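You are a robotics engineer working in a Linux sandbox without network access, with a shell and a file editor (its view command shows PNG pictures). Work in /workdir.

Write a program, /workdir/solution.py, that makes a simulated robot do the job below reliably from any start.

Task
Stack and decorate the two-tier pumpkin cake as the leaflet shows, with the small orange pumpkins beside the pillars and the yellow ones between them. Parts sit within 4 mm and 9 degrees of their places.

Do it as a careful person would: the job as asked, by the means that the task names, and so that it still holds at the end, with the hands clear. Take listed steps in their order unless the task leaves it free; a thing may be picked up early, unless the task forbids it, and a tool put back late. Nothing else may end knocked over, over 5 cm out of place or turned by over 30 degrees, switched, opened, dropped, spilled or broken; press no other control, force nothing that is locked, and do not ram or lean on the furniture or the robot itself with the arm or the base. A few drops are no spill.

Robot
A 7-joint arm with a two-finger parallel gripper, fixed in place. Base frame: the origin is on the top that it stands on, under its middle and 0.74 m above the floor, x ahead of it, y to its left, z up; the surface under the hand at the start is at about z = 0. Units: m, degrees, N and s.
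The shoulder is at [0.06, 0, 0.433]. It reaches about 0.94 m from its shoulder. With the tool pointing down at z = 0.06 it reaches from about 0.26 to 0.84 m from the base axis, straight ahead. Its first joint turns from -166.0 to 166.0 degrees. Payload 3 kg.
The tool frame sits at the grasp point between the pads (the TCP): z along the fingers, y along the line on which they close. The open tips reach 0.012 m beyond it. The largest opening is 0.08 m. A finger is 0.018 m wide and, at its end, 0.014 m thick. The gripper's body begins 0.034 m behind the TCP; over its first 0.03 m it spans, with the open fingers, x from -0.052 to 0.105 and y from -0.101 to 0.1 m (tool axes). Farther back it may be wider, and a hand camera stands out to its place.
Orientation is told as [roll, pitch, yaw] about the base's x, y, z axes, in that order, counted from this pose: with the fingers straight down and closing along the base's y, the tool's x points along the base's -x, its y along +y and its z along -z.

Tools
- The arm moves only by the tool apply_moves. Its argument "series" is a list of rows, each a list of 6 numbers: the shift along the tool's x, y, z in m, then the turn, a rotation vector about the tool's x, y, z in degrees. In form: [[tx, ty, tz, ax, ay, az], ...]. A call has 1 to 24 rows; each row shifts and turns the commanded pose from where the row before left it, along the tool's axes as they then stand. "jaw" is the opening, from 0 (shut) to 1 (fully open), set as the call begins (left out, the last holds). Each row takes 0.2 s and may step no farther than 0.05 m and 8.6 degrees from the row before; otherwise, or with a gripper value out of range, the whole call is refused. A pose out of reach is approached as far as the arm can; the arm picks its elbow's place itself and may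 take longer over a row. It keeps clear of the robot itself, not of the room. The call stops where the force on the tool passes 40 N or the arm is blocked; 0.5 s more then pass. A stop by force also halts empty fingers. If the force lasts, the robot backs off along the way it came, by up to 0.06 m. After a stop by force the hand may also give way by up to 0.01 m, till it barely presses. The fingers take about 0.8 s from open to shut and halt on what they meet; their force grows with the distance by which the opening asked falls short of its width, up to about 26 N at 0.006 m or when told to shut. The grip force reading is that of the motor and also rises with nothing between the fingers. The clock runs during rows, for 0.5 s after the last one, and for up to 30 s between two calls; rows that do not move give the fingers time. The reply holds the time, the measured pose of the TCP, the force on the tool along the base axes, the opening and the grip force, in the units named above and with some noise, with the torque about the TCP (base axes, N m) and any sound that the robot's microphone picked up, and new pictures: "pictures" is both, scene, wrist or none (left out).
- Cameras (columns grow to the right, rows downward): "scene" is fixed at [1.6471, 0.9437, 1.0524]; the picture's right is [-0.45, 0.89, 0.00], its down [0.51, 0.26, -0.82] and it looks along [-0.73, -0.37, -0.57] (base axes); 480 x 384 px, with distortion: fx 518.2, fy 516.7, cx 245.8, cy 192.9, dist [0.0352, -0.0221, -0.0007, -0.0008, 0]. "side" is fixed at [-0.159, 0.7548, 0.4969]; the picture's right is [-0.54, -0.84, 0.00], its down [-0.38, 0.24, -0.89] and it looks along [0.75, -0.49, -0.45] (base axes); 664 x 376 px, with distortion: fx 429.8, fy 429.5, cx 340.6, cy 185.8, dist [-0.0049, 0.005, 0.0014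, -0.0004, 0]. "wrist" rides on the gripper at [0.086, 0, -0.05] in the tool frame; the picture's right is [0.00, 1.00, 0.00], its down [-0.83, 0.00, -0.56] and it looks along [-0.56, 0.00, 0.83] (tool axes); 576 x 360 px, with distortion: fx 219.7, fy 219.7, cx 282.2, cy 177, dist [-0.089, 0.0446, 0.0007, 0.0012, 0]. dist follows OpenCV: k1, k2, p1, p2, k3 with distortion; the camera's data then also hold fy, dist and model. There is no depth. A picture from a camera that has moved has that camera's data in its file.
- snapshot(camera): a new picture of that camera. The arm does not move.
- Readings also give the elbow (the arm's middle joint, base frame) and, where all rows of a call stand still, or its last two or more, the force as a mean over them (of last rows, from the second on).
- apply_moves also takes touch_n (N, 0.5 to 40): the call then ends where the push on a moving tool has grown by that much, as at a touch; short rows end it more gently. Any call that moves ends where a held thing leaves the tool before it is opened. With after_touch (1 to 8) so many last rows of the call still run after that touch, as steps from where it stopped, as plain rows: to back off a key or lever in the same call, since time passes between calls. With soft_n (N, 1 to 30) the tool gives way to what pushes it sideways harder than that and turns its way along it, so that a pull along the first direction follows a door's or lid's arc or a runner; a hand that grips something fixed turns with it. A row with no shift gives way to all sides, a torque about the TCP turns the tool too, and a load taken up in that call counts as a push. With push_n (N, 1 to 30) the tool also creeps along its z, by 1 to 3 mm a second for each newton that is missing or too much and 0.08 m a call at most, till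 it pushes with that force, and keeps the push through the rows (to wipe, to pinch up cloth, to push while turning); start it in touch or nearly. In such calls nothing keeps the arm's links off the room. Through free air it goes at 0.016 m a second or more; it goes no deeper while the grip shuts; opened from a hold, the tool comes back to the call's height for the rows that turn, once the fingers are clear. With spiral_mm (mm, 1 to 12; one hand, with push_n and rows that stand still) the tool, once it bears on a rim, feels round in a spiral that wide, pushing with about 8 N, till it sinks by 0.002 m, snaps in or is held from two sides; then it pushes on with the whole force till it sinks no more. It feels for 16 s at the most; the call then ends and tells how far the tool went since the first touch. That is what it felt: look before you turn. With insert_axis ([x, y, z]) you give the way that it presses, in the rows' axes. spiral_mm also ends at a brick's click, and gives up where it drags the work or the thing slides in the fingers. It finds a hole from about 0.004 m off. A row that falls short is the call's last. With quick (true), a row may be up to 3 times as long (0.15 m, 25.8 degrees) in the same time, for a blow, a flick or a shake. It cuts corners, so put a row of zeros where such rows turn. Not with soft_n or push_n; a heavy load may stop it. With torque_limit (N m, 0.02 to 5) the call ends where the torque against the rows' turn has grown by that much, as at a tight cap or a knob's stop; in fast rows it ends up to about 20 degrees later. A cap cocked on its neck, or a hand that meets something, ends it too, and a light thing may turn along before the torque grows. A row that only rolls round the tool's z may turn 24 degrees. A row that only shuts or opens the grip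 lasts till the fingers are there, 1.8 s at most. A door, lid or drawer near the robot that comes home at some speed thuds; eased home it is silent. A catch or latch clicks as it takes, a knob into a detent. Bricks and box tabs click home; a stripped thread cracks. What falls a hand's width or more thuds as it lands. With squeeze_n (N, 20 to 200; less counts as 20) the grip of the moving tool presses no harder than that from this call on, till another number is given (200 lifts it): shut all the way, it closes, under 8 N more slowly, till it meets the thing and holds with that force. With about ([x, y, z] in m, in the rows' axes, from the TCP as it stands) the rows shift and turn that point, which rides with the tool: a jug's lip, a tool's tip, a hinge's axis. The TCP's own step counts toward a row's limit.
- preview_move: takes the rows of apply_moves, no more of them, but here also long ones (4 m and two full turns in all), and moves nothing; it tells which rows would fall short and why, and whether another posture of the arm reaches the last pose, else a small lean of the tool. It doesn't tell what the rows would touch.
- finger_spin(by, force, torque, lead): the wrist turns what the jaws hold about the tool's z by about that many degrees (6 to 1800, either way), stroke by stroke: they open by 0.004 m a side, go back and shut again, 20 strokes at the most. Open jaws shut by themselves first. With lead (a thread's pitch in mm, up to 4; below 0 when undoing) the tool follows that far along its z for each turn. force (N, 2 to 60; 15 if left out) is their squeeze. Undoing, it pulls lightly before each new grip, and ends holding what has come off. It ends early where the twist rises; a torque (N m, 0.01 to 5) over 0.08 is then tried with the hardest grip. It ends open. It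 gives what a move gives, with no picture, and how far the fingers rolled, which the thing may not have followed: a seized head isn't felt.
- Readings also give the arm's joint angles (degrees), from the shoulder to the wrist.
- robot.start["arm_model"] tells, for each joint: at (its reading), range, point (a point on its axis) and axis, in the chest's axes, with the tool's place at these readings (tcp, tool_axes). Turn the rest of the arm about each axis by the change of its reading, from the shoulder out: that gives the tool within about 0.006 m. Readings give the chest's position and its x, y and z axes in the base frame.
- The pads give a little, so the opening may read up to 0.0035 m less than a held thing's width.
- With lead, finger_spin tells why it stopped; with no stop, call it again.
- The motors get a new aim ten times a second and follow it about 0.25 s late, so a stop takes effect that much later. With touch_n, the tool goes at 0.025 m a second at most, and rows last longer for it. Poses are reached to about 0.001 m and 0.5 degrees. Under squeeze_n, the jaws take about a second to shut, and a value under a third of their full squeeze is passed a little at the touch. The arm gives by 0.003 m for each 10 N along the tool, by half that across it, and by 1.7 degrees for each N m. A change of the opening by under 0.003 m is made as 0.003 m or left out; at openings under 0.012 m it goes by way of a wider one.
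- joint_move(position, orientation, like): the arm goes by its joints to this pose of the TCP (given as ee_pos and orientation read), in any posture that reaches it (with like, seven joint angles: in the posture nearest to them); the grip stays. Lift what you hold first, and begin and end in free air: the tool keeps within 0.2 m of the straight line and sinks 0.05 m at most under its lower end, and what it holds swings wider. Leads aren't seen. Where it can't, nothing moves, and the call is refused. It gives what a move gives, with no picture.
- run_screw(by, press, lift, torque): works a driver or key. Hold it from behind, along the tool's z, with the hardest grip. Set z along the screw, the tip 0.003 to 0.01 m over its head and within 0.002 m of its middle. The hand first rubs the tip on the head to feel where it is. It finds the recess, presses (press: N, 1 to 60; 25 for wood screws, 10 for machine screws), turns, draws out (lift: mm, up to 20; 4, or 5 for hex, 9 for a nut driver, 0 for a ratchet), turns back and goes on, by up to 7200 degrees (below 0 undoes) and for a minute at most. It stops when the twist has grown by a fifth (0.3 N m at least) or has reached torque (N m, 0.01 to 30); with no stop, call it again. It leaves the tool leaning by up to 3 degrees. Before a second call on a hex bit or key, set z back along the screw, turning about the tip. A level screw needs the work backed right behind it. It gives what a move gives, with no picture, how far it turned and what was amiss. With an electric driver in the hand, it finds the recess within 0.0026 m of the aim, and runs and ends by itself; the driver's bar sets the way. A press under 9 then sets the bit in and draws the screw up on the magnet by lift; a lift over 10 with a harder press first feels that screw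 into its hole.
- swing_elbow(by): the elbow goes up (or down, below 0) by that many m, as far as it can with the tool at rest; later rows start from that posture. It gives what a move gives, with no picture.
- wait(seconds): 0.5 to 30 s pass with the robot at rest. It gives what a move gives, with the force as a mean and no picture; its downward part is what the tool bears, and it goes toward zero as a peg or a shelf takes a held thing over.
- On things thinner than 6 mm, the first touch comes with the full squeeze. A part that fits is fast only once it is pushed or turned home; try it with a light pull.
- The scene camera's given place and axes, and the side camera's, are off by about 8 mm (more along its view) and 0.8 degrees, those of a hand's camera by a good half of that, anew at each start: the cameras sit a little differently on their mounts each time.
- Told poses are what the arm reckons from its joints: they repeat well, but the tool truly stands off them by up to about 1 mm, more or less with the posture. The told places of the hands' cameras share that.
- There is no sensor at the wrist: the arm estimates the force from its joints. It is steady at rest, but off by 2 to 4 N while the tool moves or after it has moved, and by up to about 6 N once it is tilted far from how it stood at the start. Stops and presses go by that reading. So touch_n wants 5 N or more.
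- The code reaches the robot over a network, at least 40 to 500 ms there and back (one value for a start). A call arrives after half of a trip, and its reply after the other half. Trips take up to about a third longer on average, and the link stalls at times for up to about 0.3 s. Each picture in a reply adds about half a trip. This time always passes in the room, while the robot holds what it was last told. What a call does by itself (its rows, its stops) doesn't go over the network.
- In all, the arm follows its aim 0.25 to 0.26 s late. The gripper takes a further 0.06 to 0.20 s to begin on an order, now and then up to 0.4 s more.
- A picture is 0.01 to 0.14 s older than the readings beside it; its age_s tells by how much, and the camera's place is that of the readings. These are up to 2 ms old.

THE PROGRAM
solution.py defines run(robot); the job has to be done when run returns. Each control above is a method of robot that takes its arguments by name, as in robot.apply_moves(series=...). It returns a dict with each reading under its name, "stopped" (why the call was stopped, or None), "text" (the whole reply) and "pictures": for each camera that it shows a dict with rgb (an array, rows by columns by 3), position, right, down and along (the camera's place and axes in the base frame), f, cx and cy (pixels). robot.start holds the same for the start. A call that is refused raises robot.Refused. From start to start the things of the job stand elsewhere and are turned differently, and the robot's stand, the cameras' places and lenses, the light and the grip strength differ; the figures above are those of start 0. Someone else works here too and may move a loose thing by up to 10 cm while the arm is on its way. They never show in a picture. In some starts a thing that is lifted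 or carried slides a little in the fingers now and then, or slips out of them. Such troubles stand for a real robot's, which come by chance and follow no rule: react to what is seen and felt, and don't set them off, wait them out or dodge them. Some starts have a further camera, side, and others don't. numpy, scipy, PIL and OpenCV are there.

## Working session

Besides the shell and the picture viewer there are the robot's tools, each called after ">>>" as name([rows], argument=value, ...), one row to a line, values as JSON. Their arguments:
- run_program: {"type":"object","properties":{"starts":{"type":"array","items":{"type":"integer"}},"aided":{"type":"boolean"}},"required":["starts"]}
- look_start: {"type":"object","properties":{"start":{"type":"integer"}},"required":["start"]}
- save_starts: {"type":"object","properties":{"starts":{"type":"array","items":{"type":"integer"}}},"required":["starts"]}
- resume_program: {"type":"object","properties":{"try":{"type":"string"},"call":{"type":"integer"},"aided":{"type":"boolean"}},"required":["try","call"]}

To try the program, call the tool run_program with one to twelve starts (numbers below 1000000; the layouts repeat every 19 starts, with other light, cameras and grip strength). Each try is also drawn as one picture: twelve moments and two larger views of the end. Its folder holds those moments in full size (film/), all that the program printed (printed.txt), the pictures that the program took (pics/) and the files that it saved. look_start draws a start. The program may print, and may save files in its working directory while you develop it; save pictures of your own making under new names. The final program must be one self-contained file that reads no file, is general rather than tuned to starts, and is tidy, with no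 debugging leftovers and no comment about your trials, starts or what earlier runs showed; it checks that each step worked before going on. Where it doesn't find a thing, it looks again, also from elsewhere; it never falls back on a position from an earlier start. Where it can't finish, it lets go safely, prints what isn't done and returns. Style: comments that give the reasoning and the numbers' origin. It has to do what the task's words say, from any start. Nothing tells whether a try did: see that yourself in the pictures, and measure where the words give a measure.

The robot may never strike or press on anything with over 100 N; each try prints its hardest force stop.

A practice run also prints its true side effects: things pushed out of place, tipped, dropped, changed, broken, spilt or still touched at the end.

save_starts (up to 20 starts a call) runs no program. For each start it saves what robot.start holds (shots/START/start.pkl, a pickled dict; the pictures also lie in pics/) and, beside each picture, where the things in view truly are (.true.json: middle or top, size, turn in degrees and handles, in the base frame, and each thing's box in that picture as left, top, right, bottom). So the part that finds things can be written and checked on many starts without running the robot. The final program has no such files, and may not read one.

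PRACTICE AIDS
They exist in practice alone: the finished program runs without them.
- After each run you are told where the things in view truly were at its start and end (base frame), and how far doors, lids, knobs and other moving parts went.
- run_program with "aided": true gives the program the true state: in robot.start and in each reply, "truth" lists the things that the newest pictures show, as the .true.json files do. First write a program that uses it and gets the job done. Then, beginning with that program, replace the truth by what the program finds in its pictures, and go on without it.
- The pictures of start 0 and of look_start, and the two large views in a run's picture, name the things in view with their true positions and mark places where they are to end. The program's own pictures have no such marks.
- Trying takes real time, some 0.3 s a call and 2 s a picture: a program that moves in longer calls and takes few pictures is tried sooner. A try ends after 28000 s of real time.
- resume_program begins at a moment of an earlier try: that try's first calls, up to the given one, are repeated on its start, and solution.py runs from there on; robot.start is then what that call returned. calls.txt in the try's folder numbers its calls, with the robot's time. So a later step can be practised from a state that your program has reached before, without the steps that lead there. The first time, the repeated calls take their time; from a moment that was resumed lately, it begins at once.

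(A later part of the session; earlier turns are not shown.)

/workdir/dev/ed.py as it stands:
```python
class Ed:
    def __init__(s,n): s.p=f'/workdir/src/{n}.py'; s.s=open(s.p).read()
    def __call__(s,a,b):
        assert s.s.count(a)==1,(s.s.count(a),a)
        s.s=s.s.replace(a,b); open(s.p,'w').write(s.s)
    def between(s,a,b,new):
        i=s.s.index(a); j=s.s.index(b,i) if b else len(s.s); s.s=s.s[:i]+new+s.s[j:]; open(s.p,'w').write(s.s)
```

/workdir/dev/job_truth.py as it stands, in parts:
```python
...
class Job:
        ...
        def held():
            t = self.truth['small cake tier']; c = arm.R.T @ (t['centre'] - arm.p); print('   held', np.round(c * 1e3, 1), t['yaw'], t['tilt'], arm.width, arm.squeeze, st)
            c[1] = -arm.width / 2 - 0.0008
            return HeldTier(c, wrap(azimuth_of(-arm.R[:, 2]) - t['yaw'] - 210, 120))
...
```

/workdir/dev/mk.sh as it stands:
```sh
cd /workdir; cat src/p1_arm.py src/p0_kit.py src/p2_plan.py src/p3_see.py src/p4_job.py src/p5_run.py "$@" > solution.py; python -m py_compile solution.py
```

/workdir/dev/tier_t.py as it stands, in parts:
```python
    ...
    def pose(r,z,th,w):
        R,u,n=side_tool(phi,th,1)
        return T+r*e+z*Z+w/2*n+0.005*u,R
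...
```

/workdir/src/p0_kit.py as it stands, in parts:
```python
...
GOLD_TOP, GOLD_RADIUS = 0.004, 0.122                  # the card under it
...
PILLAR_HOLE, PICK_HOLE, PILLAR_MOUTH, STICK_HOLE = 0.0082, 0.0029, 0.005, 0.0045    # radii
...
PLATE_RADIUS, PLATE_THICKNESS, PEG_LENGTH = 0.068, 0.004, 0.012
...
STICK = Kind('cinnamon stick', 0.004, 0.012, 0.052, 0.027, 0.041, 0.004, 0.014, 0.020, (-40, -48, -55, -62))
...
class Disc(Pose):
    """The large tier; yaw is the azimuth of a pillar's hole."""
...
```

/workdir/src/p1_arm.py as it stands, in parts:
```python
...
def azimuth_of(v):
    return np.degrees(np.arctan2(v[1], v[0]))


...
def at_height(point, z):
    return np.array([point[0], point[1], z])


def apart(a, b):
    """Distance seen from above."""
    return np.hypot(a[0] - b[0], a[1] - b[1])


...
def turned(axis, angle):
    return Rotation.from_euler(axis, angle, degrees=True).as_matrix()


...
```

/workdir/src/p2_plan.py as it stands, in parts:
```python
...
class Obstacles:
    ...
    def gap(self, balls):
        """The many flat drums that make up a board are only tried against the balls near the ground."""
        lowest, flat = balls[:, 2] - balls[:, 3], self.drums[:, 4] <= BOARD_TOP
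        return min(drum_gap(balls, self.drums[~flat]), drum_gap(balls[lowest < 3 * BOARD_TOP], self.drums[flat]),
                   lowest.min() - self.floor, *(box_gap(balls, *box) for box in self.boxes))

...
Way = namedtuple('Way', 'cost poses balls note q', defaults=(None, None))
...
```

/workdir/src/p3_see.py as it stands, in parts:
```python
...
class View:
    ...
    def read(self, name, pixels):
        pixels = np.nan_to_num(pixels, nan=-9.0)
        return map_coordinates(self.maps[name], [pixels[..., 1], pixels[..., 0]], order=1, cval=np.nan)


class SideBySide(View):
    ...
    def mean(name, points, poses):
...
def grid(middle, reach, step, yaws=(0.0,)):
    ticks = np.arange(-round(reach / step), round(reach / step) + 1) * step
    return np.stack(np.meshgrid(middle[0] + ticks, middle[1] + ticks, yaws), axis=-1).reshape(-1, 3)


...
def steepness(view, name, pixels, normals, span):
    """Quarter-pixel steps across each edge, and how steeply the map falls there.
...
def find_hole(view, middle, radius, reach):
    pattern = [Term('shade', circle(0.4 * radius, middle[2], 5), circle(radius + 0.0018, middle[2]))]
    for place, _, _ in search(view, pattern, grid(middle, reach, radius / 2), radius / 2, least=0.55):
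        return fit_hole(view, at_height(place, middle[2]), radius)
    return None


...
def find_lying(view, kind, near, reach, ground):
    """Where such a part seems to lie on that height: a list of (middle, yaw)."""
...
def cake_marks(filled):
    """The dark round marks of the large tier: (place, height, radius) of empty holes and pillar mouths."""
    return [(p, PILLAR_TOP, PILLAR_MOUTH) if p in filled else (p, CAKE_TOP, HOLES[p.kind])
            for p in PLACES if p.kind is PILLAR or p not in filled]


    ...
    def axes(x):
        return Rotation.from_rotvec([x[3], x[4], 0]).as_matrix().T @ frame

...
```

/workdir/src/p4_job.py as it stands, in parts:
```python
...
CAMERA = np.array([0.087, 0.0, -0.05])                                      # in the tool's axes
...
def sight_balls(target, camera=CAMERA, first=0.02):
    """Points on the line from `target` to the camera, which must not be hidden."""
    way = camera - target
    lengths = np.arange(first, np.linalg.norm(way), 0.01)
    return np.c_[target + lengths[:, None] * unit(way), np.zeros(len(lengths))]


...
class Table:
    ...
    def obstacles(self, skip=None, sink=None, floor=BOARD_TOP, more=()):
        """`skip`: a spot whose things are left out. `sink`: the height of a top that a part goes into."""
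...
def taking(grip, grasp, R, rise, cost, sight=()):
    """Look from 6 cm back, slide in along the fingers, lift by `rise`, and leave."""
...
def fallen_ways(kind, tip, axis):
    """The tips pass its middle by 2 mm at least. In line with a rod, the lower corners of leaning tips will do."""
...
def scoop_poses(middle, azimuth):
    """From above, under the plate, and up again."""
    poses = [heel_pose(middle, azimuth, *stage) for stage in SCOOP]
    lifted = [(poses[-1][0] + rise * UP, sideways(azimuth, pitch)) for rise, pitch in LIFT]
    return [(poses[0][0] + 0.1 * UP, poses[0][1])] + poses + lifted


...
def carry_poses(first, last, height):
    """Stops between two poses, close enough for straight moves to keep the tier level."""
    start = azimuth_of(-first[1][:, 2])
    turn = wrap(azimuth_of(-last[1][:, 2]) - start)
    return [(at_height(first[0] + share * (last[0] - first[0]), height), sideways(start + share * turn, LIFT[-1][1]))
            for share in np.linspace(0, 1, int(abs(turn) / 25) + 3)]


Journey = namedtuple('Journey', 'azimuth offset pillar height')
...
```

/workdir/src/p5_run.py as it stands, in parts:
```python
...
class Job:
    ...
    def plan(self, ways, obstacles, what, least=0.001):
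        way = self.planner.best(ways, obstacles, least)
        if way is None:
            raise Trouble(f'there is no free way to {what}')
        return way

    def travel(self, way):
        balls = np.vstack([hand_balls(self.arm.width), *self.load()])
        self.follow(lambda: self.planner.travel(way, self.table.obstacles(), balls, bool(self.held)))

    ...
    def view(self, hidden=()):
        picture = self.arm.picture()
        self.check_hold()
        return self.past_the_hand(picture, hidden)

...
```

```bash
cd /workdir; sed -n '67,85p;210,222p' src/p3_see.py; sed -n '/^def rod_pattern/,$p' src/p3_see.py; sh dev/mk.sh; awk 'length>120{print FILENAME":"FNR": "length}' src/*.py; python - <<'E'
import re,ast
s=open('/workdir/solution.py').read()
t=ast.parse(s); names=set()
for n in ast.walk(t):
    if isinstance(n,(ast.FunctionDef,ast.ClassDef)): names.add(n.name)
    if isinstance(n,ast.Name) and isinstance(n.ctx,ast.Store): names.add(n.id)
    if isinstance(n,ast.alias): names.add(n.name)
print([n for n in names if len(re.findall(r'\b'+n+r'\b',s))<2])
E
```

```text
class SideBySide(View):
    """Pictures laid next to each other, so that one model is fitted to them all."""

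    def __init__(self, views):
        self.views, self.width = views, views[0].maps['R'].shape[1]
        self.maps = {name: np.hstack([view.maps[name] for view in views]) for name in 'RGB'}

    def pixels(self, groups):
        """Of one group of points for each picture."""
        return np.vstack([view.pixels(points) + [i * self.width, 0]
                          for i, (view, points) in enumerate(zip(self.views, groups))])


# A pattern is a list of terms: the map is to be higher by `enough` on the inner points than on the
# outer ones. A point is (x, y, z) from the thing's foot, and then, for the outlines of round things,
# an offset (level, upward) across the line of sight.
Term = namedtuple('Term', 'map inner outer enough', defaults=(None, 1.0))


def fit_hole(view, middle, radius, spread=0.002):
    """A dark round hole near `middle`, at that height."""
    shift = fit_body(view, 'gloom', middle + circle(radius, 0, 72), LEVEL, spread)
    return None if shift is None else middle + shift


def find_hole(view, middle, radius, reach):
    pattern = [Term('shade', circle(0.4 * radius, middle[2], 5), circle(radius + 0.0018, middle[2]))]
    for place, _, _ in search(view, pattern, grid(middle, reach, radius / 2), radius / 2, least=0.55):
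        return fit_hole(view, at_height(place, middle[2]), radius)
    return None


def rod_pattern(kind, z):
    """Lying along x. Nothing here is as rich in blue as a pillar, or as poor in it as the stick."""
    half = (kind.top - kind.foot) / 2
    spine = np.array([[x * (half - 0.005), 0, z] for x in np.linspace(-1, 1, 8)])
    pairs = [(piece, piece + [0, s * (kind.radius + 0.004), 0]) for piece in np.split(spine, 4) for s in (-1, 1)]
    pairs += [(spine[:1], spine[:1] - [0.013, 0, 0]), (spine[-1:], spine[-1:] + [0.013, 0, 0])]
    if kind is PILLAR:
        return [Term('pale', spine)] + [Term('B', on, off, 25.0) for on, off in pairs]
    return [Term('red', spine)] + [Term('B', off, on, 25.0) for on, off in pairs]


def find_lying(view, kind, near, reach, ground):
    """Where such a part seems to lie on that height: a list of (middle, yaw)."""
    z = ground + kind.radius
    if kind in RODS:
        pattern, step, turn = rod_pattern(kind, z), 0.001 + kind.radius / 2, 0.3 / (kind.top - kind.foot) * 2
    else:
        pattern, step, turn = pumpkin_pattern(kind, z, quarters=4), 0.004, 0.0
    poses = grid(near, reach, step, np.arange(0, 180, turn or 180))
    found = search(view, pattern, poses, step, turn, least=0.9, spacing=0.02, count=12)
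    return [(at_height(p, z), yaw) for p, yaw, _ in found if pumpkin_kind(view, kind, at_height(p, z)) is kind]


def fit_lying(kind, views, middles, yaws):
    """The pose of a fallen part from what `find_lying` gave in views from several sides; None if it isn't one."""
    rays = [np.eye(3) - np.outer(*[unit(p - view.origin)] * 2) for view, p in zip(views, middles)]
    middle = np.linalg.solve(sum(rays), sum(ray @ view.origin for ray, view in zip(rays, views)))
    if kind in RODS:
        pivot, tilts = (kind.top - kind.foot) / 2, range(74, 107, 4)
    else:
        pivot, yaws, tilts = belly(kind)[0] - kind.foot, range(0, 360, 10), (20, 45, ON_PICK, ON_FLANK, ON_STEM, 175)
    axes = [turned('yz', [tilt, yaw]) @ UP for tilt in tilts for yaw in yaws]
    best, least = None, 0.6
    for guess in clearest(views, kind, [(middle - pivot * axis, axis) for axis in axes], 5):
        for _ in range(2):      # the outlines of the first fit are nearer to the true ones
            guess = fit_part(views, kind, guess, np.cross(UP, guess[1]), pivot, [0.003] * 3 + [0.15] * 2)
        if guess.share > least:
            best, least = guess, guess.share
    return best


def on_blue(view, poses):
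    """The poses that have a blue board around them."""
    return poses[match(view, [Term('blue', circle(0.03, BOARD_TOP, 8))], poses) > 0.3]


CAKE_PATTERN = [Term('pale', np.vstack([circle(r, CAKE_TOP) for r in (0.06, 0.095)]), circle(0.122, CAKE_TOP, 24)),
                Term('vivid', circle(0.115, 0.004, 24), None, 0.3)]     # the gold board shows on the near side
CAKE_FROM_ABOVE = [Term('pale', inner, outer, 0.6)      # an edge in each quarter, unlike a corner of the leaflet
                   for inner, outer in zip(*(np.split(circle(r, CAKE_TOP, 24), 4) for r in (0.09, 0.122)))]
TIER_PATTERN = [Term('pale', circle(0.03, PEDESTAL_TOP + TIER_HEIGHT, 8)),
                Term('pale', circle(0.061, PEDESTAL_TOP + PLATE_THICKNESS, 16), circle(0.08, PEDESTAL_TOP, 16), 0.7),
                Term('blue', circle(0.09, 0.03, 16), None, 0.6)]


def cake_marks(filled):
    """The dark round marks of the large tier: (place, height, radius) of empty holes and pillar mouths."""
    return [(p, PILLAR_TOP, PILLAR_MOUTH) if p in filled else (p, CAKE_TOP, HOLES[p.kind])
            for p in PLACES if p.kind is PILLAR or p not in filled]


def sight_marks(view, cake, filled, reach=0.004):
    """Where the picture shows those marks: {place: point}."""
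    points = {place: find_hole(view, at_height(cake.hole(place), z), radius, reach) for place, z, radius in cake_marks(filled)}
    return {place: point for place, point in points.items() if point is not None}


def find_cake(view, near, reach, filled):
    """The large tier: roughly by its outline, then by its marks and the pumpkins on it."""
    unturned = Disc(np.zeros(3), 0.0)
    marks = [(at_height(unturned.hole(place), z), radius) for place, z, radius in cake_marks(filled)]
    pattern = [Term('shade', np.vstack([p + circle(0.4 * r, 0, round(r / 0.0015)) for p, r in marks]),
                    np.vstack([p + circle(r + 0.002, 0, round(r / 0.001)) for p, r in marks]))]
    pumpkins = [unturned.hole(place) + 0.01 * UP for place in filled if place.kind is not PILLAR]
    if pumpkins:
        pattern.append(Term('vivid', np.vstack([p + circle(0.006, 0, 4) for p in pumpkins])))
    for rough, _, _ in search(view, CAKE_PATTERN[:1], grid(near, reach, 0.008), 0.008, least=0.5):
        for middle, yaw, _ in search(view, pattern, grid(rough, 0.015, 0.003, np.arange(0, 360, 4)), 0.003, 4):
            seen = sight_marks(view, Disc(middle, yaw), filled, 0.006)
            if len(seen) >= 3:
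                fit = least_squares(lambda x: np.ravel([(Disc(at_height(x, 0), x[2]).hole(place) - p)[:2] * 1e3
                                                        for place, p in seen.items()]), [*middle[:2], yaw], loss='soft_l1')
                return Disc(at_height(fit.x, 0), fit.x[2])
    return None


def find_tier(view, near, reach):
    """The small tier on its pedestal, seen from above: roughly by its plate, then by its hole."""
    for rough, _, _ in search(view, TIER_PATTERN, grid(near, reach, 0.008), 0.008, least=0.7):
        hole = find_hole(view, at_height(rough, PEDESTAL_TOP + TIER_HEIGHT), PICK_HOLE, 0.014)
        return None if hole is None else at_height(hole, 0)
    return None


def calibrate(views, cakes, filled):
    """The camera's mount and the cake's pose that explain the marks in all views, and the misfit.

    `cakes`: the cake as each view shows it. The mount is told to about 5 mm and 0.5 degrees, each
    pose is off by about 0.4 mm on its own, and a mark is found to 0.15 pixels.
    """
    sightings = []
    for view, cake in zip(views, cakes):
        marks = sight_marks(view, cake._replace(yaw=cakes[0].yaw + wrap(cake.yaw - cakes[0].yaw, 120)), filled, 0.007)
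        sightings.append((list(marks), [p[2] for p in marks.values()], view.pixels(list(marks.values()))))

    def errors(x):
        disc, parts = Disc(at_height(x[6:8], 0), x[8]), [x[:3] / 0.005, x[3:6] / 0.008, x[9:] / 0.0004]
        for view, (places, heights, pixels), own in zip(views, sightings, x[9:].reshape(-1, 3)):
            view.remount(x[:6])
            points = np.array([at_height(disc.hole(p), z) for p, z in zip(places, heights)])
            parts.append((view.pixels(points + own) - pixels).ravel() / 0.15)
        return np.concatenate(parts)

    x = np.r_[np.zeros(6), cakes[0].middle[:2], cakes[0].yaw, np.zeros(3 * len(views))]
    fit = least_squares(errors, x, x_scale=np.r_[[0.001] * 8, 0.3, [0.001] * 3 * len(views)], loss='soft_l1', f_scale=2)
    return fit.x[:6], Disc(at_height(fit.x[6:8], 0), fit.x[8]), np.percentile(np.abs(fit.fun), 85)


def fit_tier(view, middle, axis, squashed=0.0):
    """The small tier seen from the side, by its layers, within 5 mm and 6 degrees of the guess.

    Returns the middle of its underside, its axis and the share of its height lost in a grip, or None.
    """
    to_camera = view.origin - middle
    front = unit(to_camera - (to_camera @ axis) * axis)
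    frame = np.array([front, np.cross(axis, front), axis])
    tangent = np.arccos(min(1.0, TIER_RADIUS / (to_camera @ front)))
    # (angle from the front, height, 1 or -1 where the edge faces up or down and 0 on the silhouette)
    edges = np.array([(a, z, s) for z, s in CREAM_EDGES for a in 0.8 * tangent * np.linspace(-1, 1, 7)]
                     + [(s * tangent, z, 0) for z in SPONGE_HEIGHTS for s in (-1, 1)])
    angle, height, upward = edges.T[:, :, None]
    radial = np.c_[np.cos(angle), np.sin(angle), 0 * angle]
    steps = 0, np.where(upward, np.cross(UP, radial), UP), np.where(upward, upward * UP, radial)
    span = max(2.0, 0.004 * view.focal[0] / (np.linalg.norm(to_camera) - TIER_RADIUS / 2))

    def axes(x):
        return Rotation.from_rotvec([x[3], x[4], 0]).as_matrix().T @ frame

    def outline(x):
        points = TIER_RADIUS * radial + (height - (squashed + x[5]) * (height - TIER_HEIGHT / 2)) * UP
        pixels, beside, beyond = (view.pixels(guess + x[:3] + (points + 0.001 * step) @ axes(x)) for step in steps)
        return pixels, edge_normals(pixels, beside, beyond)

    best, least = None, 0.75
    for guess in middle + 0.004 * np.vstack([np.zeros(3), frame[::-1], -frame[::-1]]):
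        x, share = fit_edges(view, 'sponge', outline, [0.004] * 3 + [0.08] * 2 + [0.001 + squashed / 4], span)
        if share > least:
            best, least = (guess + x[:3], axes(x)[2], squashed + x[5]), share
    return best


def sits_on_pillars(view, cake):
    """A peg on a pillar's rim would hold that side 12 mm up, which tilts the tier by 10 degrees."""
    seat = at_height(cake.middle, PILLAR_TOP)
    fit = fit_tier(view, seat, UP)
    return fit is not None and np.linalg.norm(fit[0] - seat) < 0.004 and fit[1][2] > np.cos(np.radians(3))


def board_edges(margin, count):
    """Points `margin` outside the tier board's edges, from its pedestal, and their outward normals."""
    (x0, y0), (x1, y1) = TIER_BOARD
    xs, ys = np.linspace(x0 + 0.02, x1 - 0.02, count), np.linspace(y0 + 0.02, y1 - 0.02, count)
    rows = np.array([(x, y, 0, 0, s, 0) for y, s in ((y0, -1), (y1, 1)) for x in xs]
                    + [(x, y, 0, s, 0, 0) for x, s in ((x0, -1), (x1, 1)) for y in ys])
    return rows[:, :3] + margin * rows[:, 3:] + BOARD_TOP * UP, rows[:, 3:]


def find_board(view, near):
    """The pedestal's place, and the azimuth from there toward the pillars' end of the board."""
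    pattern = [Term('blue', board_edges(-0.012, 10)[0], board_edges(0.016, 10)[0])]
    for middle, yaw, _ in search(view, pattern, grid(near, 0.016, 0.008, np.arange(0, 360, 4)), 0.008, 4, least=0.6):
        points, normals = board_edges(0.0, 14)
        facing = normals @ turned('z', yaw).T @ (view.origin - middle) > (points * normals).sum(axis=1)
        points[facing, 2] = 0.0         # where the board's side shows, the blue ends on the table

        def outline(x):
            pixels, beside, beyond = (view.pixels(middle + at_height(x, 0) + (points + step) @ turned('z', yaw + x[2]).T)
                                      for step in (0, 0.001 * np.cross(normals, UP), 0.001 * normals))
            return pixels, edge_normals(pixels, beside, beyond)

        x, share = fit_edges(view, 'bluish', outline, [0.005, 0.005, 2.0], 6.0)
        if share > 0.6:
            return Pose(middle + at_height(x, 0), yaw + x[2])
    return None


def on_leaflet(across, up):
    """Points on the leaflet's face, from the middle of its lower edge; it leans back along x."""
    return np.array([[s * np.sin(np.radians(LEAFLET_LEAN)), y, s * np.cos(np.radians(LEAFLET_LEAN))]
                     for y in across for s in up])


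def find_leaflet(view, middle, near=None, least=0.8):
    """The middle of the leaflet's lower edge and its yaw. It is white on wood and faces the cake."""
    half, heights = LEAFLET_SIZE[0] / 2, np.linspace(0.02, 0.16, 6)
    row = np.linspace(-half + 0.02, half - 0.02, 16)
    pattern = [Term('neutral', on_leaflet(row, [0.014]), on_leaflet(row, [0]) - [0.014, 0, 0]),
               Term('neutral', on_leaflet([0.014 - half, half - 0.014], heights),
                    on_leaflet([-0.016 - half, half + 0.016], heights))]
    if near:
        poses = grid(near.middle, 0.036, 0.012, near.yaw + np.arange(-8, 9, 4))
    else:
        poses = grid(middle, 0.33, 0.012, np.arange(-32, 33, 4))
        poses[:, 2] += azimuth_of(poses[:, :2].T - middle[:2, None])
    for foot, yaw, _ in search(view, pattern, poses, 0.012, 4, least=least):
        return Pose(foot, yaw)
    return None


def blue_patches(view, middle):
    """The two boards that flank the cake, each as the points of the table that it covers."""
    poses = grid(middle, 0.5, 0.02)
    side = round(len(poses) ** 0.5)
    blue = view.read('blue', view.pixels(poses + BOARD_TOP * UP)).reshape(side, side) > 0.5
    count, labels = cv2.connectedComponents(cv2.dilate(blue.astype(np.uint8), np.ones((2, 2))))
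    patches = [poses[((labels == label) & blue).ravel()] for label in range(1, count)]
    patches = [p for p in patches if len(p) > 25 and apart(p.mean(axis=0), middle) < 0.45]
    return sorted(patches, key=len)[-2:]


def stands_in(view, kind, hole):
    """Whether the picture shows the part where it is when fully sunk into that hole."""
    rise = hole[2] - kind.sunk - kind.foot
    if kind is PILLAR:
        return find_hole(view, at_height(hole, kind.top + rise), PILLAR_MOUTH, 0.003) is not None
    if kind is STICK:
        heights = kind.top + rise - np.array([0.003, 0.008, 0.013])
        pattern = [Term('shade', along(heights, (-0.001, 0.001)), along(heights, (-0.008, 0.008)))]
    else:
        pattern = pumpkin_pattern(kind, belly(kind)[0] + rise)
    return bool(search(view, pattern, grid(hole, 0.002, 0.002), 0.001, least=0.7))
src/p3_see.py:132: 124
src/p3_see.py:330: 124
src/p3_see.py:470: 127
src/p3_see.py:488: 123
src/p3_see.py:583: 121
src/p4_job.py:110: 124
src/p4_job.py:165: 121
src/p4_job.py:356: 124
src/p5_run.py:144: 129
src/p5_run.py:251: 127
src/p5_run.py:253: 122
src/p5_run.py:290: 124
src/p5_run.py:612: 128
['numpy', 'PEG_LENGTH']
```

```bash
cd /workdir/dev; cat > e1.py <<'E'
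from ed import Ed
e=Ed('p0_kit')
e("PLATE_RADIUS, PLATE_THICKNESS, PEG_LENGTH = 0.068, 0.004, 0.012","PLATE_RADIUS, PLATE_THICKNESS = 0.068, 0.004          # the small tier's plate, with three pegs 12 mm long")
e("""# The grip is deep, with pad to spare if the part slides in it. Leans: pillars
# stand at the edge of the reach, so the fingers point outward; for pumpkins the hand leans away
# from the pillars and the camera looks down on the hole; the stick stands close under the robot's
# plate and is taken almost from the side, with the pads' front half (`short`).""",
"""# The grip is deep, with pad to spare if the part slides in it. Leans: pillars stand at the edge of
# the reach, so the fingers point outward; for pumpkins the hand leans away from the pillars and the
# camera looks down on the hole; the stick stands close under the robot's plate and is taken almost
# from the side, with the pads' front half (`short`).""")
e=Ed('p3_see')
e("""            near = grid(pose, 2 * fraction * step, fraction * step, pose[2] + np.unique(turn * fraction * np.arange(-2, 3)))
""","""            yaws = pose[2] + np.unique(turn * fraction * np.arange(-2, 3))
            near = grid(pose, 2 * fraction * step, fraction * step, yaws)
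""")
e("""        return np.tanh(np.nan_to_num(steepness(view, None, view.pixels(edges[0]), edges[1], 1.0)[1]).max(axis=1) / 2).mean()
""","""        falls = steepness(view, None, view.pixels(edges[0]), edges[1], 1.0)[1]
        return np.tanh(np.nan_to_num(falls).max(axis=1) / 2).mean()
""")
e("""    points = {place: find_hole(view, at_height(cake.hole(place), z), radius, reach) for place, z, radius in cake_marks(filled)}
""","""    points = {place: find_hole(view, at_height(cake.hole(place), z), radius, reach)
              for place, z, radius in cake_marks(filled)}
""")
e("""                fit = least_squares(lambda x: np.ravel([(Disc(at_height(x, 0), x[2]).hole(place) - p)[:2] * 1e3
                                                        for place, p in seen.items()]), [*middle[:2], yaw], loss='soft_l1')
                return Disc(at_height(fit.x, 0), fit.x[2])
    return None
""","""                return fit_marks(seen, Disc(middle, yaw))
    return None
""")
e('''def find_cake(view''','''def fit_marks(marks, guess):
    """The cake's pose that suits the marks best; one that is over a mm off counts less."""
    def errors(x):
        cake = Disc(at_height(x, 0), x[2])
        return np.ravel([(cake.hole(place) - point)[:2] / 0.001 for place, point in marks.items()])

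    x = least_squares(errors, [*guess.middle[:2], guess.yaw], loss='soft_l1').x
    return Disc(at_height(x, 0), x[2])


def find_cake(view''')
e("""            pixels, beside, beyond = (view.pixels(middle + at_height(x, 0) + (points + step) @ turned('z', yaw + x[2]).T)
""","""            origin, axes = middle + at_height(x, 0), turned('z', yaw + x[2])
            pixels, beside, beyond = (view.pixels(origin + (points + step) @ axes.T)
""")
e=Ed('p4_job')
e("""        yield Way(3 * outside.mean() + 0.1 * rank + again + astray + 12 * abs(farther), [(camera - R @ CAMERA, R)], [balls])
""","""        cost = 3 * outside.mean() + 0.1 * rank + again + astray + 12 * abs(farther)
        yield Way(cost, [(camera - R @ CAMERA, R)], [balls])
""")
e("""        yield point, point - (reach - lower) * aligned, aligned, azimuth_of(aligned), width, lower / 0.01 + abs(skew) / 5
""","""        cost = lower / 0.01 + abs(skew) / 5
        yield point, point - (reach - lower) * aligned, aligned, azimuth_of(aligned), width, cost
""")
e("""            yield Way(abs(off) / 5 + height, taking + carry + seating, balls, Journey(azimuth, held.offset, pillar, height))
""","""            journey = Journey(azimuth, held.offset, pillar, height)
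            yield Way(abs(off) / 5 + height, scooping + carry + seating, balls, journey)
""")
e("        taking = scoop_poses(board.middle, azimuth)","        scooping = scoop_poses(board.middle, azimuth)")
e("carry_poses(taking[-1], seating[0], height)","carry_poses(scooping[-1], seating[0], height)")
e('''    """At the cake the hand can lean by 60 degrees and list by 10. Held otherwise, a pumpkin has to be laid down again,
    if possible on its pick, as only from there it can be taken well."""
''','''    """The cost of holding a fallen part that way.

    At the cake the hand can lean by 60 degrees and list by 10. Held otherwise, a pumpkin has to be
    laid down again, if possible on its pick, as only from there it can be taken well.
    """
''')
e=Ed('p5_run')
e("""                hole = find_hole(view, at_height(table.cake.middle, top), (PICK_HOLE, STICK_HOLE)[len(table.stacked) > 1], 0.025)
""","""                radius = PICK_HOLE if len(table.stacked) == 1 else STICK_HOLE
                hole = find_hole(view, at_height(table.cake.middle, top), radius, 0.025)
""")
e("""            things = table.obstacles(floor=0.0, more=[(*table.cake.middle[:2], GOLD_RADIUS + 0.01, 0, 0.02)] * (kind is STICK))
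""","""            rim = (*table.cake.middle[:2], GOLD_RADIUS + 0.01, 0, 0.02)
            things = table.obstacles(floor=0.0, more=[rim] * (kind is STICK))
""")
e("""                found = [(p, yaw) for p, yaw in find_lying(view, kind, middle, reach, ground) if apart(p, middle) < reach]
                for p, yaw in sorted(found, key=lambda pose: apart(pose[0], spot)):
                    if things.gap(sight_balls(p, view.origin, 0.0)) > -0.002:
""","""                found = find_lying(view, kind, middle, reach, ground)
                for p, yaw in sorted(found, key=lambda pose: apart(pose[0], spot)):
                    if apart(p, middle) < reach and things.gap(sight_balls(p, view.origin, 0.0)) > -0.002:
""")
e("""        way = self.plan(fallen_ways(kind, tip, axis), table.obstacles(floor=0.0, more=flat), f'the fallen {kind.name}', 0.0)
""","""        things = table.obstacles(floor=0.0, more=flat)
        way = self.plan(fallen_ways(kind, tip, axis), things, f'the fallen {kind.name}', least=0.0)
""")
e("""            self.travel(self.plan([Way(0.0, poses[-1:], self.origin.balls[-1:])], self.table.obstacles(), 'put it down', -0.01))
""","""            above = Way(0.0, poses[-1:], self.origin.balls[-1:])
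            self.travel(self.plan([above], self.table.obstacles(), 'put it down', least=-0.01))
""")
E
python e1.py; cd ..; awk 'length>120{print FILENAME":"FNR": "length}' src/*.py; cp -r src dev/src_1700; echo "QUIET=False" > dev/e.py; sh dev/mk.sh dev/debug.py dev/e.py
```

```text
(no output)
```

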